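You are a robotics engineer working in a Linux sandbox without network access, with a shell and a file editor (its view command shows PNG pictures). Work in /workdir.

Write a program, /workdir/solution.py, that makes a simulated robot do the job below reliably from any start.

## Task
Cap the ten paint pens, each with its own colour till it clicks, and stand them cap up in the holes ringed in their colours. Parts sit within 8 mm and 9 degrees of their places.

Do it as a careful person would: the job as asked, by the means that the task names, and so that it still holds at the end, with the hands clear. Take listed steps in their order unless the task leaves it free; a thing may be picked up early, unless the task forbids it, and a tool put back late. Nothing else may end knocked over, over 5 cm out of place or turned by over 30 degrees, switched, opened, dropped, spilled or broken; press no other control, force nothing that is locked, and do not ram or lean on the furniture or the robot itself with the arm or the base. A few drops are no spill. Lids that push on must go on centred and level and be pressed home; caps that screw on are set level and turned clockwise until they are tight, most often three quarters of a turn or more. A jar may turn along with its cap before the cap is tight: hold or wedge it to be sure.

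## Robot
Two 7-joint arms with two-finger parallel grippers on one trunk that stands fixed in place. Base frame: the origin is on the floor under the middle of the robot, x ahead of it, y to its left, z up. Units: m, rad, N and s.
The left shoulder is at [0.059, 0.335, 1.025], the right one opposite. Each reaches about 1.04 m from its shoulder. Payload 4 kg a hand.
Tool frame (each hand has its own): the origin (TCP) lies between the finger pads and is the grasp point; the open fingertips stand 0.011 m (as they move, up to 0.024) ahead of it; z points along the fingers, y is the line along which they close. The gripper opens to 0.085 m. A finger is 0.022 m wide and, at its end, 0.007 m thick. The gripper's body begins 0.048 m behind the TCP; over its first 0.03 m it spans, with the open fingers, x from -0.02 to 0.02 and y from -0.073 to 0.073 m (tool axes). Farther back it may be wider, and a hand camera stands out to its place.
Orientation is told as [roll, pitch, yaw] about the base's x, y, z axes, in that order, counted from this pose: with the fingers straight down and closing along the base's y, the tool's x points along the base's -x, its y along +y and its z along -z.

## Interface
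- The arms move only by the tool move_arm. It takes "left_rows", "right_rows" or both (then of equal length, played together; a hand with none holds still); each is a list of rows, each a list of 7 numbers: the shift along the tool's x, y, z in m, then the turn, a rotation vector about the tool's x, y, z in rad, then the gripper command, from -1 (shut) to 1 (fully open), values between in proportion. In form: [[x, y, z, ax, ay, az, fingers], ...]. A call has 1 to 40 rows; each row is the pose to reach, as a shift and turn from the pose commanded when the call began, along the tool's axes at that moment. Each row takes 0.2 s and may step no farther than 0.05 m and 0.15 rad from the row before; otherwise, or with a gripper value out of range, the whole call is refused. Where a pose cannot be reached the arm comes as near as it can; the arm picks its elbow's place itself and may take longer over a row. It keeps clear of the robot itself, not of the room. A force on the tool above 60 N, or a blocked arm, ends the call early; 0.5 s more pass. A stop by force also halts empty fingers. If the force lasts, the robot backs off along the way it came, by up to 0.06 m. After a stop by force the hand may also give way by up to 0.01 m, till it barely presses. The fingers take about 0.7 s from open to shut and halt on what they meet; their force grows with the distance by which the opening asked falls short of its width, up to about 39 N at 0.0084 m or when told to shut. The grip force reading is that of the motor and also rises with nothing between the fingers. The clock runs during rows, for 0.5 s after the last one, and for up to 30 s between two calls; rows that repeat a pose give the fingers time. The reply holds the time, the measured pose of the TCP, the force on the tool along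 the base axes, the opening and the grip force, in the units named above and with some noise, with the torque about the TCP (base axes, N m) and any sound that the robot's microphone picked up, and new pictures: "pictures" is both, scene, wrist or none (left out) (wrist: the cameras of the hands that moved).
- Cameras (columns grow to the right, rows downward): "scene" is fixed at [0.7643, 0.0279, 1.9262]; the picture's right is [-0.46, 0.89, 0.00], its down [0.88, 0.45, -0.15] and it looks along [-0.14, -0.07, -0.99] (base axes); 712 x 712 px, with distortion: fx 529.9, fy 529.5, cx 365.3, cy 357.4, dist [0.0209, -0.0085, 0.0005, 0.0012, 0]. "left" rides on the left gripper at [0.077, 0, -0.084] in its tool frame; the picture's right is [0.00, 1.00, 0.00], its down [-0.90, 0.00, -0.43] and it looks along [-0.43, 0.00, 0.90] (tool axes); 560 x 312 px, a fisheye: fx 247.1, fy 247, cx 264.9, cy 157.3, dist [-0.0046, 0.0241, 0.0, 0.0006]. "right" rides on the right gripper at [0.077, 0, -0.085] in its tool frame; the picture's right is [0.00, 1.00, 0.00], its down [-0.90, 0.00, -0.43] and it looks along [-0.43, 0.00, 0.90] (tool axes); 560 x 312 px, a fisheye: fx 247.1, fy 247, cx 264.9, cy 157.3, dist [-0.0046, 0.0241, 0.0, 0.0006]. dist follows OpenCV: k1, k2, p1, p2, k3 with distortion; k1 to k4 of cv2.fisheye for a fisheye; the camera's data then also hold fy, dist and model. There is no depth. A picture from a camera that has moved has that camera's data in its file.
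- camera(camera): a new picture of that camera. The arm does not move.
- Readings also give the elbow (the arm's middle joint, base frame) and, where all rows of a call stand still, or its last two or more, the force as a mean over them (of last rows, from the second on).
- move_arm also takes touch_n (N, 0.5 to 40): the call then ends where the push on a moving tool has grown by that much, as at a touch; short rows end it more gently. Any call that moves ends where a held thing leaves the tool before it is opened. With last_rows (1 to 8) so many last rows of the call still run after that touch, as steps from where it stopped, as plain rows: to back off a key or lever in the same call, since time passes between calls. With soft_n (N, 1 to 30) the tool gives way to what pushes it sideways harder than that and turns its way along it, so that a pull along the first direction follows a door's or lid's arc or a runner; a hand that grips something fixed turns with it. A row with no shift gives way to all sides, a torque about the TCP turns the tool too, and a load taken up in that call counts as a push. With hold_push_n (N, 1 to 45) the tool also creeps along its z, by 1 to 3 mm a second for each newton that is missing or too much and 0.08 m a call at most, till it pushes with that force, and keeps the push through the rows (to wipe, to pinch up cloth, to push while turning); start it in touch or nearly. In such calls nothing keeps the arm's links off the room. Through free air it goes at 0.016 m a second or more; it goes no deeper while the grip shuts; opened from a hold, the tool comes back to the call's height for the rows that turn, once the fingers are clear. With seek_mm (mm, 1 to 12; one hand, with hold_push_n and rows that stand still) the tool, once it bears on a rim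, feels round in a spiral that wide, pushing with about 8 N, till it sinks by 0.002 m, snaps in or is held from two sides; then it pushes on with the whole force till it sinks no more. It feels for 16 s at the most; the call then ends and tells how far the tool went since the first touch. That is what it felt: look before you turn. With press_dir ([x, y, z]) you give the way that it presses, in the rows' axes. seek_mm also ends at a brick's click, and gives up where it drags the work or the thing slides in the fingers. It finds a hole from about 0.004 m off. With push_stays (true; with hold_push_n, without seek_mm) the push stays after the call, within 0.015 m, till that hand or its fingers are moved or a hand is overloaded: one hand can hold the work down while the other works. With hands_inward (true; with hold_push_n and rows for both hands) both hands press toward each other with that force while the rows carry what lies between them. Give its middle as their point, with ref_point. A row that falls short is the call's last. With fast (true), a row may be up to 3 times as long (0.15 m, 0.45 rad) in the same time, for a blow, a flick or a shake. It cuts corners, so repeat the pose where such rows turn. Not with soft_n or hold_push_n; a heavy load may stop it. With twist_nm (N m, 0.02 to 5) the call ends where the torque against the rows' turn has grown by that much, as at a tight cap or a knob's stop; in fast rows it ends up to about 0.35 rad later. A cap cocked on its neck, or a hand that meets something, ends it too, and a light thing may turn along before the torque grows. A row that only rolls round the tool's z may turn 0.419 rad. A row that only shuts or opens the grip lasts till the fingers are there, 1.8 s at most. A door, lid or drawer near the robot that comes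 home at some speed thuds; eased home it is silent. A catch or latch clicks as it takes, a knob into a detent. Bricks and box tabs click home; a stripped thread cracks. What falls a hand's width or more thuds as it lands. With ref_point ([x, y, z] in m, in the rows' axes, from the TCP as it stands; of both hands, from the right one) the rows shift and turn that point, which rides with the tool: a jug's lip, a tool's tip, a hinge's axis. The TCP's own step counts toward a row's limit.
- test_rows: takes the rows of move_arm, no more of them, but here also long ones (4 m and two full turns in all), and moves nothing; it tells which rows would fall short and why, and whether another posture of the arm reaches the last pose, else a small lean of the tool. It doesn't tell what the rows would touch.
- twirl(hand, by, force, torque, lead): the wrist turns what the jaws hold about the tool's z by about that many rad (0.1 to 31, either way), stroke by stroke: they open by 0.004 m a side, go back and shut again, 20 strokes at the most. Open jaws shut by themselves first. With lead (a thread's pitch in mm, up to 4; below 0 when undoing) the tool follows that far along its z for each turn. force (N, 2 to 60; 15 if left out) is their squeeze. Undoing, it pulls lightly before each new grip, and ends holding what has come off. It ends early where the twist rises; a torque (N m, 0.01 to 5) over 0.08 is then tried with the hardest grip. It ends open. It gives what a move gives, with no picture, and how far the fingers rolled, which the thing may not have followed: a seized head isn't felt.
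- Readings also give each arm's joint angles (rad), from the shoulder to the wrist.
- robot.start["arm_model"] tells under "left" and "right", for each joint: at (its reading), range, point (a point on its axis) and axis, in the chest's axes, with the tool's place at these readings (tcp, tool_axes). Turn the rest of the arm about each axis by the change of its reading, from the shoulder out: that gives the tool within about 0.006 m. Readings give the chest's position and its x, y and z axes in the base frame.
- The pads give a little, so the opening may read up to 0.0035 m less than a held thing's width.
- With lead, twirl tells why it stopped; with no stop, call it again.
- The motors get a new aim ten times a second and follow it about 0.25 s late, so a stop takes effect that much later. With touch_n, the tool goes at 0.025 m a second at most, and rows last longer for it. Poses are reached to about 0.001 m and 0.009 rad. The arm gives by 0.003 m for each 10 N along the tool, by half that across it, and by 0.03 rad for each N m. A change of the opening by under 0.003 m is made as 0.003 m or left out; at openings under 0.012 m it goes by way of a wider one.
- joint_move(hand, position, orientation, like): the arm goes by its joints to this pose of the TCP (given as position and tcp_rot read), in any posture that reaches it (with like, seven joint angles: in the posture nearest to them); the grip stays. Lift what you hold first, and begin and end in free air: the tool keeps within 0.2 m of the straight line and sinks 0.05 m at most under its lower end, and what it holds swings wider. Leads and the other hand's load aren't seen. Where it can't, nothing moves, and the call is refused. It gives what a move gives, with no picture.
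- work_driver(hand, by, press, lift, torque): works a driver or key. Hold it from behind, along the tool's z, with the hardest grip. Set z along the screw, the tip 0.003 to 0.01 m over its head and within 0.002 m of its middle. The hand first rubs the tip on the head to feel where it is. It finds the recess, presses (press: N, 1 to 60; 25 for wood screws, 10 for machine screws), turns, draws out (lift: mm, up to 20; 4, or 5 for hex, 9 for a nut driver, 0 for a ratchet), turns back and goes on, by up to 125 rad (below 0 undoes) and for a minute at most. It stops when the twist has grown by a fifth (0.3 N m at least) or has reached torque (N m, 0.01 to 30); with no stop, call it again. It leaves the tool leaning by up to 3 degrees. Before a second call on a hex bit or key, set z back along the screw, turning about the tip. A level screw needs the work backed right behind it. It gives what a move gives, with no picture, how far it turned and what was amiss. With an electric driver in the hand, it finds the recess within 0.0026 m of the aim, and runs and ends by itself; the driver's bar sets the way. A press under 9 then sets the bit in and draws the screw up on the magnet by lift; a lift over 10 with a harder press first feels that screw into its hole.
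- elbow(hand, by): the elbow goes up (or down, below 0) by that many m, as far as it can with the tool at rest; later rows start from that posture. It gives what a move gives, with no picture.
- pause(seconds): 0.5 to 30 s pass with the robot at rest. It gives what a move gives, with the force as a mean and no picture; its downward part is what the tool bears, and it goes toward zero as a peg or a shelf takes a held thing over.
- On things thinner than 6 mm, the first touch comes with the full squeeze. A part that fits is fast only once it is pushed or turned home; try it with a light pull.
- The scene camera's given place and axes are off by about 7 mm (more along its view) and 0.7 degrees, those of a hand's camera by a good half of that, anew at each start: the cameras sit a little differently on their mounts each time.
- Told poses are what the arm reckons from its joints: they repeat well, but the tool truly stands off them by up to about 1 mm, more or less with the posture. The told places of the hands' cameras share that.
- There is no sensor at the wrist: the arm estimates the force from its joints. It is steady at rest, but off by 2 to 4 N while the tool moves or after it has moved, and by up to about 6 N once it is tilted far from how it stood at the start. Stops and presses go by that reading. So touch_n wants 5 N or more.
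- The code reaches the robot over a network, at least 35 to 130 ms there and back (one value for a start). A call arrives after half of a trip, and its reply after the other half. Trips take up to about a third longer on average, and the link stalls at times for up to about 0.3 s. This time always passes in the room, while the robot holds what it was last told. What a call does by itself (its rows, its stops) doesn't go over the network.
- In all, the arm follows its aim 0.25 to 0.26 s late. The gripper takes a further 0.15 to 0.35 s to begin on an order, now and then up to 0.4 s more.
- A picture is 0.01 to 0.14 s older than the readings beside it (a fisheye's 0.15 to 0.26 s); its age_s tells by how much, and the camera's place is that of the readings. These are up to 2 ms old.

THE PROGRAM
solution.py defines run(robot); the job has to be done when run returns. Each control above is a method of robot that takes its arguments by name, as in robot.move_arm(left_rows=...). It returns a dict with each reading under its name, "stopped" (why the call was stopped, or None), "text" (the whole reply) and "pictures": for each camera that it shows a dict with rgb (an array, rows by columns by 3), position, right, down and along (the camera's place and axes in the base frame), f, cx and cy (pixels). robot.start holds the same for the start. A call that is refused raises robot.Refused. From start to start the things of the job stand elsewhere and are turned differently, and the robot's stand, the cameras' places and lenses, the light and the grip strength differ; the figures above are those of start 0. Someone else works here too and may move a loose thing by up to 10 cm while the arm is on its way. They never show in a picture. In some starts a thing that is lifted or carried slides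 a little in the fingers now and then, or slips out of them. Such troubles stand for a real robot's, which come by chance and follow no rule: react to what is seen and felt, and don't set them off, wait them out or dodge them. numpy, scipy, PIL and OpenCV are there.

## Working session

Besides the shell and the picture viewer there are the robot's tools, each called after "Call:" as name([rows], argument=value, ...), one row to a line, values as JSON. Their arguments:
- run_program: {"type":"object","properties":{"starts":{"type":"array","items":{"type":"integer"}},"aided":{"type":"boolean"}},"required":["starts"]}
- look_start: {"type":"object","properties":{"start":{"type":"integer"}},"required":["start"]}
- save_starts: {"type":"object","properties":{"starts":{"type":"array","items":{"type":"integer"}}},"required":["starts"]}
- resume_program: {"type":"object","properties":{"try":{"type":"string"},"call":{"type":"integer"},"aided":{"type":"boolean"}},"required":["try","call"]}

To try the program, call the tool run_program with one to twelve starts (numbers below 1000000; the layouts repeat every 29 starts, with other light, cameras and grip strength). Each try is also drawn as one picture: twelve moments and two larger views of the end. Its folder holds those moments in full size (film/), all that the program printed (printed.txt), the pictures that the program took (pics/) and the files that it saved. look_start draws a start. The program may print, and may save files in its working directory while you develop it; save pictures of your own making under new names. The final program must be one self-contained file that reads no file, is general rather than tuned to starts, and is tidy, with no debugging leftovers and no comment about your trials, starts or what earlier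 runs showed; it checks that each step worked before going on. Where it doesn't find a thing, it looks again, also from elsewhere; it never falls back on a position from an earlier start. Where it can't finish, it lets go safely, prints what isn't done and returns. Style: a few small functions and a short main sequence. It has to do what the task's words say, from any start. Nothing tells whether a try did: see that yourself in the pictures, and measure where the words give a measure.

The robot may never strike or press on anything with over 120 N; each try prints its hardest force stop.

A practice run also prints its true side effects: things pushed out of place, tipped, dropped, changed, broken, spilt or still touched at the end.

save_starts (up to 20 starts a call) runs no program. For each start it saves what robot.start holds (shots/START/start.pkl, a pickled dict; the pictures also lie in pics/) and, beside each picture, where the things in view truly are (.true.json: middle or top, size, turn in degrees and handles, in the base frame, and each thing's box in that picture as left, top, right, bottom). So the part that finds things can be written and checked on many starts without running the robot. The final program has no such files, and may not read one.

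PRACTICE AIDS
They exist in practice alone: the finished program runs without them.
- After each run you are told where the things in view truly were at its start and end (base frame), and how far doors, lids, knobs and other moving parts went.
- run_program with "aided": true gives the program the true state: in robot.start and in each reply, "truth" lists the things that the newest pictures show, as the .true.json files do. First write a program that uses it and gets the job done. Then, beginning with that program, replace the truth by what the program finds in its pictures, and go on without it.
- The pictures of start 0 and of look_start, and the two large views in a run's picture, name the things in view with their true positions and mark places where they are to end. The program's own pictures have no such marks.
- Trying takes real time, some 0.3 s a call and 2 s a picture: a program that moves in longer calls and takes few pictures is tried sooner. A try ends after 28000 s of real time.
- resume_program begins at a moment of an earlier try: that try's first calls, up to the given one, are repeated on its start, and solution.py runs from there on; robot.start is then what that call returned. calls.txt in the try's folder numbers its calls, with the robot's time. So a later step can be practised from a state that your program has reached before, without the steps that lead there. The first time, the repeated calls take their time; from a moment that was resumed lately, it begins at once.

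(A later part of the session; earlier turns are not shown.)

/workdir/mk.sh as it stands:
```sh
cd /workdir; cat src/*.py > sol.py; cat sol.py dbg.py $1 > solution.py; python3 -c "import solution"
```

```bash
cd /workdir && cat src/f_job.py src/g_run.py dbg.py; cat lg.sh ctx.sh
```

```text
# ---------------------------------------------------------------- the job

def clicked(reply):
    return 'snap' in str(reply.get('heard'))


class Job:
    def __init__(self, robot):
        self.rig, self.headings = Rig(robot), itertools.cycle((0, -25, 15))
        self.table = Table(front_edge([View(robot.start['pictures'][hand.name], hand) for hand in self.rig.hands]))

    def loads(self):
        return [hand.load for hand in self.rig.hands if hand.load]

    def travel(self, goals):
        """Takes the hands to their goals; a hand with no goal waits at its side of the table."""
        goals = {hand: goals.get(hand, aim((self.table.edge + 0.15, 0.42 * hand.side, 1.0), 0, tilt=15)) for hand in self.rig.hands}
        self.rig.lift_elbows()
        for unwind in (any(hand.joints[5] < 0 for hand in goals), True):
            if unwind:
                self.rig.move(plan_routes({hand: aim((0.58, 0.38 * hand.side, 1.12), 0) for hand in goals}, self.table)[0], settle=1)
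                self.rig.unwind()
            for routes in plan_routes(goals, self.table):
                if not (short := self.rig.falling_short(routes)):
                    return self.rig.go(routes)
        for hand in short:
            hand.shunned.append(goals[hand])
        raise Setback(f'the {short[0].name} hand cannot reach its goal')

    def table_views(self, *hands):
        pieces = [piece for load in self.loads() for piece in load.pieces()]
        return [view.without(pieces, 3) for view in self.rig.look(*hands)]

    def survey(self):
        """Pictures of the whole work area, each time from other places."""
        views, heading = [], next(self.headings)
        for x, y in ((0.02, 0.38), (0.12, 0.18), (0.23, 0.36)):
            poses = {hand: aim((self.table.edge + x, y * hand.side, TABLE_Z), 0.25, heading * hand.side, 20) for hand in self.rig.hands}
            self.travel({hand: hand.raised(pose, SAFE_Z if hand.load else 0) for hand, pose in poses.items()})
            views += self.table_views(*self.rig.hands)
        return views

    def prepare(self):
        """Calibrates both cameras on the stand's rings and finds everything."""
        stand = self.table.stand
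        for _ in range(4):
            overview = self.survey()
            stand.pose = slide(stand, self.table.guesses(stand, overview, *self.table.strip())[0], overview, 0.004)[0]
            views = []
            for distance, tilt, twist in ((0.13, 38, -85), (0.19, 42, 0), (0.13, 38, 85)):
                self.travel({hand: aim(stand.pose[:3, 3], distance, -70 * hand.side, tilt, twist * hand.side) for hand in self.rig.hands})
                views += self.rig.look(*self.rig.hands)
            if solve_mounts(self.rig.hands, views + overview, stand):
                self.table.find_all(overview)
                return
        raise Setback('the stand was not seen well enough to calibrate the cameras')

    def locate(self, thing):
        """Looks again, from other places and farther round, while the thing is lost."""
        for margin in (0.05, 0.1, 0.15):
            if thing.pose is None:
                self.table.find_all(self.survey(), self.loads(), margin)
        if thing.pose is None:
            raise Setback(f'{thing} is not to be seen')

    def sight_grip(self, hand, thing, station):
        """Hovers over a thing till a fresh picture confirms the planned grip."""
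        hand.opening, seen = 0.036, False
        for _ in range(4):
            cost, grip, opening = plan_pick(hand, thing, self.table, station)
            hover = grip @ shift(z=-HOVER)
            if seen and offset(hand.pose, hover, 0.045, 0.5) < 1:
                return grip, opening
            self.travel({hand: hover})
            self.table.refresh(thing, self.table_views(hand), self.loads())
            seen = True
        raise Setback(f'no steady view of {thing}')

    def grasp(self, hand, thing, station):
        """Shuts the fingers on a thing and lifts it."""
        self.locate(thing)
        self.locate(self.table.stand)
        grip, opening = self.sight_grip(hand, thing, station)
        hand.opening = opening
        self.rig.go({hand: [grip @ shift(z=-0.05), grip @ shift(z=-0.022)]})
        self.rig.move({hand: [grip]}, touch_n=8)
        if norm(hand.pose[:3, 3] - grip[:3, 3]) < 0.007:
            self.rig.fingers(hand, 0)
            if 0.011 < hand.width < 0.019 < opening < 0.04 or 0.035 < hand.width < 0.042 < opening:
                hand.take(thing, thing.pose)
                return self.rig.move({hand: [shift(z=0.02) @ hand.pose, shift(z=0.02) @ hand.pose @ shift(z=-0.06)]}, settle=1)
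            self.rig.fingers(hand, opening + 0.003)
        self.rig.move({hand: [hand.pose @ shift(z=-HOVER)]})
        raise self.table.lose(thing, 'was missed')

    def pick(self, hand, thing, station=0.0):
        """Picks a thing up; what is caught by its ends or by the fingertips only is laid in the open and taken anew."""
        for _ in range(3):
            self.grasp(hand, thing, station)
            if -0.0012 < hand.width - 2 * (CAP_R if thing.kind == 'cap' else PEN_R) < 0.004:
                return
            self.put_down(hand)
        raise Setback(f'found no firm grip on {thing}')

    def release(self, hand, opening, retreat):
        hand.load = None
        self.rig.fingers(hand, opening)
        self.rig.move({hand: [hand.pose @ shift(z=-retreat)]}, settle=1)

    def put_down(self, hand):
        """Lays the load on a free patch of cloth; a pen that is held by its end changes hands first."""
        load = hand.load
        if load.kind == 'capped pen' and abs(hand.hold[2, 0]) > 0.7 and attempt(self.hand_over, hand, holds_across(-0.012, -0.03)):
            hand = self.rig.other(hand)
        if hand.load:
            pose = plan_laying(hand, self.table)
            self.travel({hand: shift(z=0.08) @ pose})
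            self.rig.go({hand: [shift(z=0.03) @ pose]})
            self.rig.move({hand: [shift(z=-0.002) @ pose]}, touch_n=7)
            load.pose = self.table.settled(load)
            self.release(hand, hand.width + 0.012, HOVER)

    def check_holds(self, views):
        """Measures how each load sits in its fingers; it may have slid or swivelled there."""
        for hand in self.rig.hands:
            if hand.load:
                pose, match = fit_held(hand, views)
                hand.load.match = match
                if match < 0.22:
                    raise Setback(f'{hand.load} does not show in the {hand.name} hand')
                hand.take(hand.load, pose)

    def meet(self, holder, second, holds):
        """Brings the hands together and measures their loads; returns second's roll about the pen and its hold."""
        pen, show, roll, hold = plan_meeting(holder, second, holds, (np.clip(self.table.edge + 0.16, 0.64, 0.7), 0, 1.02))
        self.travel({holder: pen @ inv(holder.hold), second: pen @ show})
        self.check_holds(self.rig.look(holder, second))
        return roll, hold

    def line_up(self, holder, second, pose):
        """Brings the second hand from beside the meeting place to pose."""
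        self.rig.go({second: [beside(holder.pose, pose), pose]})

    def hand_over(self, giver, holds):
        pen, taker = giver.load, self.rig.other(giver)
        taker.opening = 0.044
        roll, hold = self.meet(giver, taker, holds)
        grip = pen.pose @ turn('x', roll) @ inv(hold)
        self.line_up(giver, taker, grip @ shift(z=-0.04))
        self.rig.move({taker: [grip]}, settle=1)
        self.rig.fingers(taker, 0)
        if not 0.012 < taker.width < 0.021:
            self.release(taker, 0.044, HOVER)
            raise Setback(f'the {taker.name} hand missed {pen}')
        taker.take(pen, pen.pose)
        self.release(giver, 0.032, HOVER)

    def push_home(self, hand, home, pen):
        """Feels the cap onto the pen and pushes, harder each time, till it clicks. Returns None, or how far short it stays."""
        inward, last = -pen.pose[:3, 0], home
        for push in (0.028, 0.040, 0.052):
            touch = self.rig.move({hand: [place(0.016 * inward) @ last]}, touch_n=9)
            short, last = (home[:3, 3] - hand.pose[:3, 3]) @ inward, hand.pose
            depths = [*np.arange(0.006, push, 0.006), push, push, push / 2, 0.002]
            if clicked(touch):
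                return None
            if not touch['stopped'] or short > 0.012:
                break
            if clicked(self.rig.move({hand: [place(depth * inward) @ last for depth in depths]})):
                return None
        return short

    def press_cap(self, pen_hand, cap_hand):
        pen, cap = pen_hand.load, cap_hand.load
        roll, _ = self.meet(pen_hand, cap_hand, [cap_hand.hold @ shift(x=-CAP_SEAT)])
        home, outward = pen.pose @ turn('x', roll) @ shift(x=CAP_SEAT) @ inv(cap_hand.hold), pen.pose[:3, 0]
        self.line_up(pen_hand, cap_hand, place(0.045 * outward) @ home)
        short = self.push_home(cap_hand, home, pen)
        if short is not None:
            self.rig.move({cap_hand: [place(0.06 * outward) @ home]})
            if short > 0.028:  # the nib met the closed end
                cap_hand.take(cap, cap.pose @ turn('y', 180))
            raise Setback(f'{cap} did not click; it stopped {short * 1000:.0f} mm short')
        pen.kind = 'capped pen'
        del self.table.caps[pen.colour]
        self.release(cap_hand, 0.032, HOVER)

    def stand_pen(self, hand):
        pen, watcher, table = hand.load, self.rig.other(hand), self.table
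        self.locate(table.stand)
        for _ in range(3):
            grip = plan_standing(hand, hand.hold, table, pen.colour)[1]
            seat = table.seat(pen.colour)
            self.travel({hand: shift(z=seat[2, 3] + 0.145 - (grip @ hand.hold)[2, 3]) @ grip,
                         watcher: plan_watch(watcher, seat[:3, 3] - (0, 0, PEN_HALF - HOLE_DEPTH), hand, grip)})
            self.check_holds(views := self.rig.look(watcher, hand))
            table.recheck(table.stand, [view.without(pen.pieces(), 2) for view in views])
            if norm(table.seat(pen.colour)[:2, 3] - pen.pose[:2, 3]) < 0.02:
                break
        grip = plan_standing(hand, hand.hold, table, pen.colour)[1]
        short = (grip @ hand.hold)[2, 3] - table.seat(pen.colour)[2, 3]
        above = shift(z=HOLE_DEPTH + 0.012 - short) @ grip
        self.rig.go({hand: [shift(z=0.145 - short) @ grip, above]})
        self.rig.move({hand: [shift(z=-0.006) @ grip]}, touch_n=7)
        if pen.pose[2, 3] - table.seat(pen.colour)[2, 3] > HOLE_DEPTH - 0.012:
            self.rig.move({hand: [shift(z=0.13) @ hand.pose]})
            raise Setback(f'{pen} missed its hole')
        self.release(hand, 0.026, 0.06)
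        table.stood.append(pen.colour)
        pen.pose = table.seat(pen.colour)
        pen.match = fit(pen.parts()[-1:], pen.pose, self.rig.look(watcher, hand), (0.002, 0.002, 0.002, 0, 0.03, 0.03))[1]
        if pen.match < 0.2:
            self.rig.move({hand: [shift(z=0.06) @ hand.pose]})
            table.stood.remove(pen.colour)
            raise table.lose(pen, 'does not stand in its hole')

    def easiest(self, thing, station=0.0):
        """The cost of picking a thing up with the better hand, and that hand."""
        return cheapest((plan_pick(hand, thing, self.table, station)[0], hand) for hand in self.rig.hands)

    def fetch_pen(self, hand, pen):
        other = self.rig.other(hand)
        if self.rig.holder(pen) is None:
            self.locate(pen)
            if plan_pick(hand, pen, self.table, -0.012)[0] < plan_pick(other, pen, self.table, -0.033)[0] + 2:
                self.pick(hand, pen, -0.012)
            else:
                if other.load:
                    self.put_down(other)
                self.pick(other, pen, -0.033)
        if other.load is pen:
            self.hand_over(other, holds_across(0.004, -0.045))

    def check_mouth(self, hand):
        """Sees whether the end of the held cap that faces the camera is the dark mouth or the closed end."""
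        cap, view = hand.load, self.rig.look(hand)[0]
        pose, _ = fit(cap.parts(), cap.pose, [view], (0.002, 0.0005, 0.002, 0, 0.03, 0.005))
        end = np.sign((inv(pose) @ view.pose[:, 3])[0]) * CAP_HALF
        inside, rim = np.log(view.sample(view.rgb, apply(pose, rod((end, 0.004), (end, 0.007))).reshape(2, -1, 3)).sum(-1) + 10)
        cap.dark = np.percentile(rim - inside, 35), 0
        if abs(hand.hold[2, 0]) < 0.7 and (np.percentile(rim - inside, 35) > 0.09) == (end > 0):
            hand.take(cap, cap.pose @ turn('y', 180))

    def cap_pen(self, pen, cap):
        self.locate(cap)
        cap_hand = self.rig.holder(cap) or self.easiest(cap)[1]
        pen_hand = self.rig.other(cap_hand)
        self.fetch_pen(pen_hand, pen)
        if cap_hand.load is None:
            self.pick(cap_hand, cap)
            self.check_mouth(cap_hand)
        self.press_cap(pen_hand, cap_hand)

    def regrip(self, pen):
        """Passes a capped pen between the hands till one has it by the cap in a way that can stand it."""
        tops = [hold_at(0.057, 0.009, 90 - tilt) for tilt in (0, 15, 25, 35, 45, 55)]
        for _ in range(3):
            holder = self.rig.holder(pen)
            if plan_standing(holder, holder.hold, self.table, pen.colour)[0] < 8:
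                return holder
            costs = {hand: [plan_standing(hand, hold, self.table, pen.colour)[0] for hold in tops] for hand in self.rig.hands}
            taker = self.rig.other(holder)
            if min(costs[taker]) < max(5, min(costs[holder])):
                self.hand_over(holder, [tops[np.argmin(costs[taker])]])
            else:
                self.hand_over(holder, holds_across(0.018, 0.004, -0.045))
        raise Setback(f'found no grip to stand {pen}')

    def finish_pen(self, colour):
        """Takes one pen from whatever state it is in to its hole."""
        pen = self.table.pens[colour]
        for hand in self.rig.hands:
            if hand.load and hand.load.colour != colour:
                self.put_down(hand)
            elif hand.load:
                hand.shunned.append(hand.pose)
        if pen.kind == 'pen':
            self.cap_pen(pen, self.table.caps[colour])
        elif self.rig.holder(pen) is None:
            self.locate(pen)
            self.pick(self.easiest(pen, -0.012)[1], pen, -0.012)
        self.stand_pen(self.regrip(pen))
        for hand in self.rig.hands:
            hand.shunned.clear()

    def difficulty(self, colour):
        """Low where the cap is easy to take, or where standing pens would later be in the way."""
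        things = [thing for thing in (self.table.pens[colour], self.table.caps.get(colour)) if thing]
        if any(thing.pose is None for thing in [*things, self.table.stand]):
            return np.inf
        holes = apply(self.table.stand.pose, np.array(list(HOLES.values())))
        room = min(norm(holes[:, :2] - thing.pose[:2, 3], axis=1).min() for thing in things)
        return self.easiest(things[-1])[0] + 40 * min(room, 0.15)

    def let_go(self):
        """Lays down whatever is held and parks the hands."""
        for hand in self.rig.hands:
            if hand.load:
                self.put_down(hand)
        self.travel({})


def attempt(step, *arguments, tries=1):
    """Tries a step till it works; tells whether it did."""
    for _ in range(tries):
        try:
            step(*arguments)
            return True
        except Setback as setback:
            print('Setback:', setback)
    return False


def run(robot):
    job, rounds = Job(robot), dict.fromkeys(PAINTS, 0)
    if attempt(job.prepare, tries=2):
        while todo := [colour for colour in PAINTS if colour not in job.table.stood and rounds[colour] < 4]:
            colour = min(todo, key=lambda colour: (rounds[colour], job.difficulty(colour)))
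            rounds[colour] += 1
            if not attempt(job.finish_pen, colour, tries=4):
                attempt(job.let_go, tries=3)
    attempt(job.let_go, tries=3)
    undone = [colour for colour in PAINTS if colour not in job.table.stood]
    print('Not done: ' + ', '.join(undone) if undone else 'All ten pens are capped and stand in their holes.')

# ======== practice instrumentation
import pickle, time, traceback, functools
np.set_printoptions(suppress=True, precision=1, linewidth=200)
_LOG = open('log.txt', 'w'); _T0 = time.time(); _S = dict(t=0, calls=0, pics=0, truth={}, job=None); _PICS = []
def say(*a): print('%5.0f %6.1f c%d p%d' % (time.time() - _T0, _S['t'], _S['calls'], _S['pics']), *a, file=_LOG, flush=True)
def P(p): return None if p is None else np.r_[p[:3, 3] * 1e3, np.degrees(np.arctan2(p[1, 0], p[0, 0])), np.degrees(np.arcsin(p[2, 0].clip(-1,1)))]
def H(h): return np.r_[h[0, 3] * 1e3, h[2, 3] * 1e3, np.degrees(np.arctan2(-h[2, 0], h[0, 0]))]
def TR(thing):
    n = 'pen stand' if thing.kind == 'stand' else thing.colour + (' pen cap' if thing.kind == 'cap' else ' paint pen'); t = _S['truth'].get(n)
    if not t or thing.pose is None: return None
    return thing.pose[:3, 3] * 1e3 - np.array(t['centre']) * 1e3 - ([0, 0, 21] if thing.kind == 'stand' else 0)
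def TH(h):
    t = _S['fresh'].get(h.load.colour + (' pen cap' if h.load.kind == 'cap' else ' paint pen'))
    if not t: return None
    q = inv(h.pose) @ np.r_[t['centre'], 1]; a = np.radians(t['yaw'] + 90); e = np.radians(t['tilt'])
    return np.r_[q[[0, 2]] * 1e3, q[1] * 1e3], t['tilt'], round(np.degrees(np.arccos(h.load.pose[2, 0])))
class Spy:
    def __init__(s, robot): s.robot = robot; s.start = robot.start; s.Refused = robot.Refused
    def move_arm(s, **k):
        r = s.robot.move_arm(**k); _S['fresh'] = {}; _S['t'] = r['time']; _S['calls'] += 1
        hs = [h for h in ('left', 'right') if h + '_rows' in k]
        say('   mv', len(k[hs[0] + '_rows']), {a: b for a, b in k.items() if 'rows' not in a} or '', r['stopped'] or '', r.get('heard') or '',
            *['%s%s p%s w%.1f F%s q%s' % (h[0], '*' * (h in hs), np.array(r[h + '_position']) * 1e3, r[h + '_grip_width'] * 1e3, np.array(r[h + '_contact_force']), np.array(r[h + '_joint angles'])[2:]) for h in ('left', 'right') if h in hs or 'touch_n' in k])
        return r
    def test_rows(s, **k):
        r = s.robot.test_rows(**k); _S['calls'] += 1
        if 'short' in r['text']: say('  SHORT', r['text'][:230].replace('\n', ' | '))
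        return r
    def _other(s, name, **k):
        r = getattr(s.robot, name)(**k); _S['calls'] += 1; _S['t'] = r['time']; _S['fresh'] = {}
        say('   mv', name.upper(), k['hand'], r['stopped'] or '', np.array(r[k['hand'] + '_joint angles'])); return r
    def elbow(s, **k): return s._other('elbow', **k)
    def joint_move(s, **k): return s._other('joint_move', **k)
    def camera(s, camera):
        r = s.robot.camera(camera=camera); _S['calls'] += 1; _S['pics'] += 1; j = _S['job']
        _S['truth'].update({t['name']: t for t in r.get('truth', [])})
        _S['fresh'].update({t['name']: t for t in r.get('truth', [])})
        p = dict(r['pictures'][camera]); p['rgb'] = cv2.imencode('.png', p['rgb'])[1]
        _PICS.append(dict(cam=camera, pic=p, truth=r.get('truth'), tag=_S.get('tag'), stood=list(j.table.stood),
            hands=[dict(pose=h.pose, width=h.width, mount=h.mount, gain=h.gain, hold=h.hold, load=h.load and (h.load.kind, h.load.colour)) for h in j.rig.hands],
            things=[(t.kind, t.colour, t.pose) for t in j.table.things()]))
        return r
def _wrap(cls, name, after=None, before=None):
    f = getattr(cls, name)
    def g(s, *a, **k):
        old = _S.get('tag')
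        if cls is Job: _S['tag'] = name if name not in ('check_holds',) else old
        b = before(s, *a, **k) if before else None
        try: r = f(s, *a, **k)
        except Setback as e:
            if not hasattr(e, 'said'): say('SETBACK', e); e.said = 1
            raise
        finally: _S['tag'] = old
        if after: after(s, r, b, *a, **k)
        return r
    setattr(cls, name, g)
_init = Job.__init__
def _jinit(s, robot): _init(s, Spy(robot)); _S['job'] = s
Job.__init__ = _jinit
_wrap(Table, 'find', lambda s, r, b, t, *a: say('  find', t.colour, t.kind, P(t.pose), 'match %.2f' % t.match, 'err', TR(t)))
_wrap(Table, 'recheck', lambda s, r, b, t, *a: say('  recheck', t.colour, t.kind, P(t.pose), 'match %.2f' % t.match, 'err', TR(t), 'moved %.1f' % (1e3 * norm(b[:3, 3] - t.pose[:3, 3]))), lambda s, t, v: t.pose)
_wrap(Table, 'lose', None, lambda s, t, r: say('  lose', t.colour, t.kind, P(t.pose), 'match %.2f' % t.match, 'err', TR(t)))
_wrap(Job, 'prepare', lambda s, *a: say('mounts', solve_mounts.last[0].x * 1e3, 'rms %.2f' % solve_mounts.last[0].fun[:-18].std(), [len(x[1]) for x in solve_mounts.last[1]]))
_wrap(Job, 'sight_grip', lambda s, r, b, h, t, st: say('  grip', h.name, t.colour, t.kind, 'cost %.1f' % _S['cost'], H(centred(inv(r[0]) @ t.pose)), 'tilt %.0f' % np.degrees(np.arccos(-r[0][2, 2])), 'open %.1f' % (r[1] * 1e3)))
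_wrap(Job, 'check_holds', lambda s, r, b, v: [say('  hold', h.name, h.load.kind, b[h], '->', H(h.hold), 'match %.2f' % h.load.match, 'true', TH(h)) for h in s.rig.hands if h.load], lambda s, v: {h: H(h.hold) for h in s.rig.hands if h.load})
_wrap(Job, 'meet', lambda s, r, *a: say('  meet cost %.1f roll' % plan_meeting.last, r[0], H(r[1]), 'pen', P(a[1].load.pose)))
_wrap(Job, 'check_mouth', lambda s, r, b, h: say('  mouth dark %.2f %.2f' % h.load.dark, H(h.hold)))
_wrap(Rig, 'unwind', None, lambda s: say('UNWIND'))
_wrap(Job, 'push_home', lambda s, r, b, h, home, pen: say('  pushed', r, 'end %.1f' % (1e3 * (home[:3, 3] - h.pose[:3, 3]) @ -pen.pose[:3, 0])))
for _n in ('survey', 'put_down', 'grasp', 'hand_over', 'press_cap', 'stand_pen', 'finish_pen'):
    _wrap(Job, _n, None, functools.partial(lambda n, s, *a: say(n.upper(), *[getattr(x, 'name', None) or getattr(x, 'kind', None) or (x if isinstance(x, str) else '') for x in a]), _n))
_pp = plan_pick
def plan_pick(*a):
    r = _pp(*a); _S['cost'] = r[0]; return r
_mv = Rig.move
def _move(s, goals, *a, **k):
    if len(goals) > 1:
        c = crowding(goals); n = len(next(iter(goals.values())))
        if c > 1 or n > 3: say('  ROUTE', n, 'crowding %.1f' % c)
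    return _mv(s, goals, *a, **k)
Rig.move = _move
_wrap(Job, 'stand_pen', lambda s, r, b, h: say('  stood match %.2f' % s.table.pens[s.table.stood[-1]].match, TR(s.table.pens[s.table.stood[-1]])))
_STATES = {}
_wrap(Job, 'finish_pen', None, lambda s, c: _STATES.__setitem__(_S['calls'], pickle.dumps((c, s.table.edge, s.table.stood, [(t.kind, t.colour, t.pose) for t in [s.table.stand, *s.table.trays, *s.table.pens.values(), *s.table.caps.values()]], [{**h.__dict__, 'load': h.load and (h.load.kind, h.load.colour)} for h in s.rig.hands]))))
_run = run
def run(robot):
    try: (globals().get('probe') or _run)(robot)
    except Exception: say(traceback.format_exc()); print(traceback.format_exc()[-300:])
    finally: say('END'); pickle.dump(_PICS, open('pics.pkl', 'wb')); pickle.dump(_STATES, open('states.pkl', 'wb'))
# usage: lg.sh run  -> condensed log after prepare
sed -n '/mounts/,$p' /workdir/runs/$1/log.txt | grep -v "   mv" | sed 's/array//; s/  */ /g' | cut -c1-170
# usage: ctx.sh run pattern before [max]
grep -m${4:-9} -B$3 "SETBACK.*$2" /workdir/runs/$1/log.txt | sed 's/q\[[^]]*\]//g; s/stopped in row.*tool got/TOUCH/; s/array//; s/  */ /g' | cut -c1-190
```

```bash
cd /workdir && bash mk.sh
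```

```text
(no output)
```

Call:
run_program(starts=[2,3,8,12,14,16,17,21], aided=true)

```text
start 2: the program ran to its end; ended at 974 s after 635 calls; force stops 0; side effects: none; picture: runs/014_start2/film.png
truly, at the start (base frame, m): pen stand middle [0.706, -0.013, 0.783], turned 144.0 degrees; red paint pen middle [0.673, 0.205, 0.781], turned -90.0 degrees; orange paint pen middle [0.673, -0.271, 0.781], turned -90.0 degrees; yellow paint pen middle [0.673, 0.273, 0.781], turned -90.0 degrees; green paint pen middle [0.673, 0.137, 0.781], turned -90.0 degrees; teal paint pen middle [0.673, -0.339, 0.781], turned -90.0 degrees; blue paint pen middle [0.673, -0.305, 0.781], turned -90.0 degrees; purple paint pen middle [0.673, 0.239, 0.781], turned -90.0 degrees; pink paint pen middle [0.673, -0.237, 0.781], turned -90.0 degrees; brown paint pen middle [0.673, -0.373, 0.781], turned -90.0 degrees; black paint pen middle [0.673, 0.171, 0.781], turned -90.0 degrees; red pen cap middle [0.576, -0.332, 0.768], turned -1.0 degrees; orange pen cap middle [0.568, -0.475, 0.768], turned 166.0 degrees; yellow pen cap middle [0.776, 0.249, 0.768], turned 179.0 degrees; green pen cap middle [0.749, -0.485, 0.768], turned 93.0 degrees; teal pen cap middle [0.611, 0.313, 0.786], turned -90.0 degrees
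truly, at the end (base frame, m): pen stand middle [0.706, -0.013, 0.783], turned 144.0 degrees; red paint pen middle [0.757, -0.079, 0.836], turned -146.0 degrees; orange paint pen middle [0.72, -0.053, 0.836], turned -143.0 degrees; yellow paint pen middle [0.683, -0.025, 0.835], turned -29.0 degrees; green paint pen middle [0.646, 0.003, 0.835], turned -146.0 degrees; teal paint pen middle [0.609, 0.029, 0.834], turned 27.0 degrees; blue paint pen middle [0.801, -0.056, 0.837], turned -43.0 degrees; purple paint pen middle [0.765, -0.028, 0.836], turned -147.0 degrees; pink paint pen middle [0.728, -0.001, 0.836], turned -19.0 degrees; brown paint pen middle [0.691, 0.026, 0.835], turned -22.0 degrees; black paint pen middle [0.654, 0.054, 0.835], turned -15.0 degrees; red pen cap middle [0.756, -0.079, 0.887], turned 80.0 degrees; orange pen cap middle [0.72, -0.053, 0.886], turned -121.0 degrees; yellow pen cap middle [0.683, -0.025, 0.886], turned -141.0 degrees; green pen cap middle [0.645, 0.003, 0.885], turned 122.0 degrees; teal pen cap middle [0.608, 0.029, 0.885], turned -77.0 degrees
Setback: the yellow cap slipped from the left hand
Setback: the orange cap did not click; it stopped -16 mm short
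Setback: the orange cap did not click; it stopped -9 mm short
All ten pens are capped and stand in their holes.

start 3: the program ran to its end; ended at 811 s after 516 calls; force stops 0; side effects: none; picture: runs/014_start3/film.png
truly, at the start (base frame, m): pen stand middle [0.618, -0.005, 0.783], turned -21.0 degrees; red paint pen middle [0.551, 0.243, 0.781], turned -90.0 degrees; orange paint pen middle [0.573, -0.221, 0.781], turned -90.0 degrees; yellow paint pen middle [0.551, 0.311, 0.781], turned -90.0 degrees; green paint pen middle [0.551, 0.175, 0.781], turned -90.0 degrees; teal paint pen middle [0.573, -0.289, 0.781], turned -90.0 degrees; blue paint pen middle [0.573, -0.255, 0.781], turned -90.0 degrees; purple paint pen middle [0.551, 0.277, 0.781], turned -90.0 degrees; pink paint pen middle [0.573, -0.187, 0.781], turned -90.0 degrees; brown paint pen middle [0.573, -0.323, 0.781], turned -90.0 degrees; black paint pen middle [0.551, 0.209, 0.781], turned -90.0 degrees; red pen cap middle [0.476, -0.367, 0.768], turned 0.0 degrees; orange pen cap middle [0.709, -0.315, 0.768], turned -174.0 degrees; yellow pen cap middle [0.561, 0.388, 0.774], turned -45.0 degrees; green pen cap middle [0.556, -0.36, 0.774], turned 13.0 degrees; teal pen cap middle [0.483, 0.433, 0.768], turned -96.0 degrees
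truly, at the end (base frame, m): pen stand middle [0.618, -0.005, 0.783], turned -21.0 degrees; red paint pen middle [0.55, 0.046, 0.835], turned -77.0 degrees; orange paint pen middle [0.593, 0.029, 0.835], turned -101.0 degrees; yellow paint pen middle [0.637, 0.013, 0.836], turned -21.0 degrees; green paint pen middle [0.678, -0.004, 0.836], turned -124.0 degrees; teal paint pen middle [0.722, -0.02, 0.837], turned -7.0 degrees; blue paint pen middle [0.513, 0.01, 0.834], turned 31.0 degrees; purple paint pen middle [0.555, -0.006, 0.835], turned -88.0 degrees; pink paint pen middle [0.598, -0.023, 0.835], turned -18.0 degrees; brown paint pen middle [0.642, -0.038, 0.836], turned -117.0 degrees; black paint pen middle [0.685, -0.056, 0.836], turned -28.0 degrees; red pen cap middle [0.55, 0.046, 0.885], turned 177.0 degrees; orange pen cap middle [0.593, 0.029, 0.886], turned -16.0 degrees; yellow pen cap middle [0.636, 0.013, 0.887], turned -108.0 degrees; green pen cap middle [0.678, -0.004, 0.887], turned 147.0 degrees; teal pen cap middle [0.721, -0.02, 0.888], turned -115.0 degrees
Setback: the blue capped pen missed its hole
Setback: the blue capped pen missed its hole
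All ten pens are capped and stand in their holes.

start 8: the program ran to its end; ended at 780 s after 537 calls; force stops 0; side effects: none; picture: runs/014_start8/film.png
truly, at the start (base frame, m): pen stand middle [0.628, -0.065, 0.781], turned 20.0 degrees; red paint pen middle [0.623, 0.255, 0.781], turned -90.0 degrees; orange paint pen middle [0.623, -0.221, 0.781], turned -90.0 degrees; yellow paint pen middle [0.623, 0.323, 0.781], turned -90.0 degrees; green paint pen middle [0.623, 0.187, 0.781], turned -90.0 degrees; teal paint pen middle [0.623, -0.289, 0.781], turned -90.0 degrees; blue paint pen middle [0.623, -0.255, 0.781], turned -90.0 degrees; purple paint pen middle [0.623, 0.289, 0.781], turned -90.0 degrees; pink paint pen middle [0.623, -0.187, 0.781], turned -90.0 degrees; brown paint pen middle [0.623, -0.323, 0.781], turned -90.0 degrees; black paint pen middle [0.623, 0.221, 0.781], turned -90.0 degrees; red pen cap middle [0.561, -0.363, 0.786], turned -90.0 degrees; orange pen cap middle [0.727, -0.319, 0.768], turned -4.0 degrees; yellow pen cap middle [0.609, 0.409, 0.774], turned 78.0 degrees; green pen cap middle [0.752, -0.189, 0.768], turned 178.0 degrees; teal pen cap middle [0.526, 0.353, 0.768], turned -1.0 degrees
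truly, at the end (base frame, m): pen stand middle [0.628, -0.065, 0.781], turned 20.0 degrees; red paint pen middle [0.545, -0.071, 0.834], turned 138.0 degrees; orange paint pen middle [0.588, -0.056, 0.834], turned -83.0 degrees; yellow paint pen middle [0.632, -0.039, 0.834], turned -153.0 degrees; green paint pen middle [0.675, -0.025, 0.834], turned -121.0 degrees; teal paint pen middle [0.718, -0.01, 0.834], turned -26.0 degrees; blue paint pen middle [0.539, -0.123, 0.834], turned -26.0 degrees; purple paint pen middle [0.582, -0.107, 0.834], turned -157.0 degrees; pink paint pen middle [0.625, -0.091, 0.834], turned -11.0 degrees; brown paint pen middle [0.669, -0.076, 0.834], turned -126.0 degrees; black paint pen middle [0.713, -0.059, 0.834], turned -37.0 degrees; red pen cap middle [0.545, -0.071, 0.885], turned -131.0 degrees; orange pen cap middle [0.588, -0.056, 0.885], turned 166.0 degrees; yellow pen cap middle [0.632, -0.039, 0.885], turned 48.0 degrees; green pen cap middle [0.675, -0.025, 0.885], turned 142.0 degrees; teal pen cap middle [0.718, -0.01, 0.885], turned -157.0 degrees
All ten pens are capped and stand in their holes.

start 12: the program ran to its end; ended at 1623 s after 1076 calls; force stops 0; side effects: pen pink cap on the floor; picture: runs/014_start12/film.png
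truly, at the start (base frame, m): pen stand middle [0.655, 0.076, 0.783], turned -175.0 degrees; red paint pen middle [0.623, 0.285, 0.781], turned -90.0 degrees; orange paint pen middle [0.623, -0.171, 0.781], turned -90.0 degrees; yellow paint pen middle [0.623, 0.353, 0.781], turned -90.0 degrees; green paint pen middle [0.623, 0.217, 0.781], turned -90.0 degrees; teal paint pen middle [0.623, -0.239, 0.781], turned -90.0 degrees; blue paint pen middle [0.623, -0.205, 0.781], turned -90.0 degrees; purple paint pen middle [0.623, 0.319, 0.781], turned -90.0 degrees; pink paint pen middle [0.623, -0.137, 0.781], turned -90.0 degrees; brown paint pen middle [0.623, -0.273, 0.781], turned -90.0 degrees; black paint pen middle [0.623, 0.251, 0.781], turned -90.0 degrees; red pen cap middle [0.577, -0.399, 0.768], turned -100.0 degrees; orange pen cap middle [0.724, -0.271, 0.768], turned -179.0 degrees; yellow pen cap middle [0.635, 0.485, 0.768], turned 117.0 degrees; green pen cap middle [0.625, -0.313, 0.786], turned -90.0 degrees; teal pen cap middle [0.561, 0.393, 0.786], turned -90.0 degrees
truly, at the end (base frame, m): pen stand middle [0.655, 0.076, 0.783], turned -175.0 degrees; red paint pen middle [0.737, 0.06, 0.837], turned -162.0 degrees; orange paint pen middle [0.692, 0.056, 0.836], turned -134.0 degrees; yellow paint pen middle [0.645, 0.052, 0.835], turned -151.0 degrees; green paint pen middle [0.599, 0.049, 0.835], turned -147.0 degrees; teal paint pen middle [0.554, 0.044, 0.834], turned -34.0 degrees; blue paint pen middle [0.756, 0.107, 0.837], turned -24.0 degrees; purple paint pen middle [0.71, 0.105, 0.836], turned -145.0 degrees; pink paint pen middle [0.568, -0.519, 0.767], turned -70.0 degrees; brown paint pen middle [0.618, 0.097, 0.835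], turned -102.0 degrees; black paint pen middle [0.571, 0.092, 0.834], turned -39.0 degrees; red pen cap middle [0.736, 0.06, 0.887], turned -125.0 degrees; orange pen cap middle [0.692, 0.056, 0.887], turned -53.0 degrees; yellow pen cap middle [0.644, 0.052, 0.886], turned 56.0 degrees; green pen cap middle [0.598, 0.049, 0.886], turned -90.0 degrees; teal pen cap middle [0.553, 0.044, 0.885], turned -125.0 degrees
Setback: the green cap slipped from the right hand
Setback: the pink cap slipped from the left hand
Setback: the pink cap is not to be seen
Setback: the pink cap is not to be seen
Setback: the pink cap is not to be seen
Setback: the pink cap is not to be seen
Setback: the pink cap is not to be seen
Setback: the pink cap is not to be seen
Setback: the pink cap is not to be seen
Setback: the pink cap is not to be seen
Setback: the pink cap is not to be seen
Setback: the pink cap is not to be seen
Setback: the pink cap is not to be seen
Setback: the pink cap is not to be seen
Setback: the pink cap is not to be seen
Setback: the pink cap is not to be seen
Setback: the pink cap is not to be seen
Not done: pink

start 14: the program ran to its end; ended at 761 s after 500 calls; force stops 0; side effects: none; picture: runs/014_start14/film.png
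truly, at the start (base frame, m): pen stand middle [0.692, 0.037, 0.781], turned -58.0 degrees; red paint pen middle [0.673, 0.305, 0.781], turned -90.0 degrees; orange paint pen middle [0.688, -0.19, 0.781], turned -92.0 degrees; yellow paint pen middle [0.673, 0.373, 0.781], turned -90.0 degrees; green paint pen middle [0.673, 0.237, 0.781], turned -90.0 degrees; teal paint pen middle [0.686, -0.258, 0.781], turned -92.0 degrees; blue paint pen middle [0.687, -0.224, 0.781], turned -92.0 degrees; purple paint pen middle [0.673, 0.339, 0.781], turned -90.0 degrees; pink paint pen middle [0.689, -0.156, 0.781], turned -92.0 degrees; brown paint pen middle [0.685, -0.292, 0.781], turned -92.0 degrees; black paint pen middle [0.673, 0.271, 0.781], turned -90.0 degrees; red pen cap middle [0.578, -0.23, 0.768], turned -4.0 degrees; orange pen cap middle [0.751, -0.372, 0.774], turned 40.0 degrees; yellow pen cap middle [0.637, 0.41, 0.774], turned 73.0 degrees; green pen cap middle [0.718, -0.333, 0.774], turned -15.0 degrees; teal pen cap middle [0.675, 0.449, 0.774], turned -7.0 degrees
truly, at the end (base frame, m): pen stand middle [0.692, 0.037, 0.781], turned -58.0 degrees; red paint pen middle [0.668, 0.118, 0.834], turned -174.0 degrees; orange paint pen middle [0.693, 0.079, 0.834], turned -122.0 degrees; yellow paint pen middle [0.718, 0.039, 0.834], turned -142.0 degrees; green paint pen middle [0.742, 0.002, 0.834], turned -160.0 degrees; teal paint pen middle [0.766, -0.039, 0.834], turned -40.0 degrees; blue paint pen middle [0.616, 0.112, 0.834], turned 32.0 degrees; purple paint pen middle [0.641, 0.074, 0.834], turned -169.0 degrees; pink paint pen middle [0.665, 0.034, 0.834], turned -15.0 degrees; brown paint pen middle [0.69, -0.004, 0.834], turned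 -148.0 degrees; black paint pen middle [0.717, -0.044, 0.834], turned -21.0 degrees; red pen cap middle [0.668, 0.118, 0.885], turned -75.0 degrees; orange pen cap middle [0.693, 0.079, 0.885], turned 138.0 degrees; yellow pen cap middle [0.718, 0.039, 0.885], turned 79.0 degrees; green pen cap middle [0.742, 0.002, 0.885], turned -69.0 degrees; teal pen cap middle [0.766, -0.039, 0.885], turned -111.0 degrees
All ten pens are capped and stand in their holes.

start 16: the program ran to its end; ended at 777 s after 508 calls; force stops 0; side effects: none; picture: runs/014_start16/film.png
truly, at the start (base frame, m): pen stand middle [0.692, -0.047, 0.781], turned -168.0 degrees; red paint pen middle [0.676, 0.232, 0.781], turned -85.0 degrees; orange paint pen middle [0.673, -0.221, 0.781], turned -90.0 degrees; yellow paint pen middle [0.67, 0.299, 0.781], turned -85.0 degrees; green paint pen middle [0.682, 0.164, 0.781], turned -85.0 degrees; teal paint pen middle [0.673, -0.289, 0.781], turned -90.0 degrees; blue paint pen middle [0.673, -0.255, 0.781], turned -90.0 degrees; purple paint pen middle [0.673, 0.265, 0.781], turned -85.0 degrees; pink paint pen middle [0.673, -0.187, 0.781], turned -90.0 degrees; brown paint pen middle [0.673, -0.323, 0.781], turned -90.0 degrees; black paint pen middle [0.679, 0.198, 0.781], turned -85.0 degrees; red pen cap middle [0.566, -0.315, 0.768], turned -2.0 degrees; orange pen cap middle [0.608, -0.412, 0.786], turned 44.0 degrees; yellow pen cap middle [0.793, 0.476, 0.768], turned -97.0 degrees; green pen cap middle [0.776, -0.424, 0.768], turned 176.0 degrees; teal pen cap middle [0.627, 0.331, 0.774], turned -18.0 degrees
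truly, at the end (base frame, m): pen stand middle [0.692, -0.047, 0.781], turned -168.0 degrees; red paint pen middle [0.775, -0.054, 0.835], turned -168.0 degrees; orange paint pen middle [0.731, -0.063, 0.835], turned -121.0 degrees; yellow paint pen middle [0.687, -0.073, 0.834], turned -46.0 degrees; green paint pen middle [0.641, -0.083, 0.834], turned -134.0 degrees; teal paint pen middle [0.597, -0.092, 0.834], turned 8.0 degrees; blue paint pen middle [0.789, -0.003, 0.835], turned -21.0 degrees; purple paint pen middle [0.743, -0.013, 0.835], turned -178.0 degrees; pink paint pen middle [0.699, -0.023, 0.835], turned -27.0 degrees; brown paint pen middle [0.654, -0.031, 0.834], turned -108.0 degrees; black paint pen middle [0.608, -0.042, 0.834], turned -45.0 degrees; red pen cap middle [0.775, -0.054, 0.886], turned 177.0 degrees; orange pen cap middle [0.73, -0.063, 0.885], turned 90.0 degrees; yellow pen cap middle [0.686, -0.073, 0.885], turned -128.0 degrees; green pen cap middle [0.641, -0.083, 0.885], turned -29.0 degrees; teal pen cap middle [0.596, -0.092, 0.885], turned -47.0 degrees
All ten pens are capped and stand in their holes.

start 17: the program ran to its end; ended at 796 s after 534 calls; force stops 0; side effects: none; picture: runs/014_start17/film.png
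truly, at the start (base frame, m): pen stand middle [0.726, 0.051, 0.781], turned 176.0 degrees; red paint pen middle [0.739, 0.289, 0.781], turned -98.0 degrees; orange paint pen middle [0.704, -0.215, 0.781], turned -89.0 degrees; yellow paint pen middle [0.749, 0.356, 0.781], turned -98.0 degrees; green paint pen middle [0.729, 0.221, 0.781], turned -98.0 degrees; teal paint pen middle [0.705, -0.283, 0.781], turned -89.0 degrees; blue paint pen middle [0.705, -0.249, 0.781], turned -89.0 degrees; purple paint pen middle [0.744, 0.322, 0.781], turned -98.0 degrees; pink paint pen middle [0.703, -0.181, 0.781], turned -89.0 degrees; brown paint pen middle [0.706, -0.317, 0.781], turned -89.0 degrees; black paint pen middle [0.734, 0.255, 0.781], turned -98.0 degrees; red pen cap middle [0.696, -0.436, 0.768], turned -91.0 degrees; orange pen cap middle [0.734, -0.357, 0.774], turned 7.0 degrees; yellow pen cap middle [0.616, 0.286, 0.768], turned -18.0 degrees; green pen cap middle [0.686, -0.352, 0.774], turned 166.0 degrees; teal pen cap middle [0.78, 0.401, 0.774], turned -19.0 degrees
truly, at the end (base frame, m): pen stand middle [0.726, 0.051, 0.781], turned 176.0 degrees; red paint pen middle [0.804, 0.023, 0.834], turned -153.0 degrees; orange paint pen middle [0.76, 0.025, 0.834], turned -159.0 degrees; yellow paint pen middle [0.714, 0.029, 0.834], turned -136.0 degrees; green paint pen middle [0.666, 0.032, 0.834], turned -130.0 degrees; teal paint pen middle [0.622, 0.035, 0.834], turned -2.0 degrees; blue paint pen middle [0.831, 0.067, 0.834], turned -31.0 degrees; purple paint pen middle [0.784, 0.069, 0.834], turned -166.0 degrees; pink paint pen middle [0.739, 0.073, 0.834], turned -24.0 degrees; brown paint pen middle [0.692, 0.075, 0.834], turned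 -37.0 degrees; black paint pen middle [0.647, 0.08, 0.834], turned -128.0 degrees; red pen cap middle [0.804, 0.023, 0.885], turned 138.0 degrees; orange pen cap middle [0.76, 0.025, 0.885], turned 99.0 degrees; yellow pen cap middle [0.714, 0.029, 0.885], turned -76.0 degrees; green pen cap middle [0.666, 0.032, 0.885], turned -10.0 degrees; teal pen cap middle [0.622, 0.035, 0.885], turned -90.0 degrees
All ten pens are capped and stand in their holes.

start 21: the program ran to its end; ended at 851 s after 579 calls; force stops 0; side effects: none; picture: runs/014_start21/film.png
truly, at the start (base frame, m): pen stand middle [0.695, 0.054, 0.781], turned -90.0 degrees; red paint pen middle [0.623, 0.305, 0.781], turned -90.0 degrees; orange paint pen middle [0.623, -0.171, 0.781], turned -90.0 degrees; yellow paint pen middle [0.623, 0.373, 0.781], turned -90.0 degrees; green paint pen middle [0.623, 0.237, 0.781], turned -90.0 degrees; teal paint pen middle [0.623, -0.239, 0.781], turned -90.0 degrees; blue paint pen middle [0.623, -0.205, 0.781], turned -90.0 degrees; purple paint pen middle [0.623, 0.339, 0.781], turned -90.0 degrees; pink paint pen middle [0.623, -0.137, 0.781], turned -90.0 degrees; brown paint pen middle [0.623, -0.273, 0.781], turned -90.0 degrees; black paint pen middle [0.623, 0.271, 0.781], turned -90.0 degrees; red pen cap middle [0.726, -0.229, 0.768], turned 4.0 degrees; orange pen cap middle [0.658, -0.494, 0.768], turned -90.0 degrees; yellow pen cap middle [0.726, 0.377, 0.768], turned 177.0 degrees; green pen cap middle [0.524, -0.344, 0.768], turned -174.0 degrees; teal pen cap middle [0.619, 0.517, 0.768], turned 90.0 degrees
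truly, at the end (base frame, m): pen stand middle [0.695, 0.054, 0.781], turned -90.0 degrees; red paint pen middle [0.717, 0.135, 0.834], turned -143.0 degrees; orange paint pen middle [0.718, 0.089, 0.834], turned -134.0 degrees; yellow paint pen middle [0.719, 0.042, 0.834], turned -134.0 degrees; green paint pen middle [0.719, -0.004, 0.834], turned -151.0 degrees; teal paint pen middle [0.719, -0.05, 0.834], turned 3.0 degrees; blue paint pen middle [0.671, 0.156, 0.834], turned 24.0 degrees; purple paint pen middle [0.672, 0.11, 0.834], turned -159.0 degrees; pink paint pen middle [0.672, 0.065, 0.834], turned -12.0 degrees; brown paint pen middle [0.673, 0.018, 0.834], turned -131.0 degrees; black paint pen middle [0.672, -0.027, 0.834], turned -26.0 degrees; red pen cap middle [0.717, 0.135, 0.885], turned 128.0 degrees; orange pen cap middle [0.718, 0.089, 0.885], turned -59.0 degrees; yellow pen cap middle [0.719, 0.042, 0.885], turned 61.0 degrees; green pen cap middle [0.719, -0.004, 0.885], turned -62.0 degrees; teal pen cap middle [0.719, -0.05, 0.885], turned 153.0 degrees
All ten pens are capped and stand in their holes.
```

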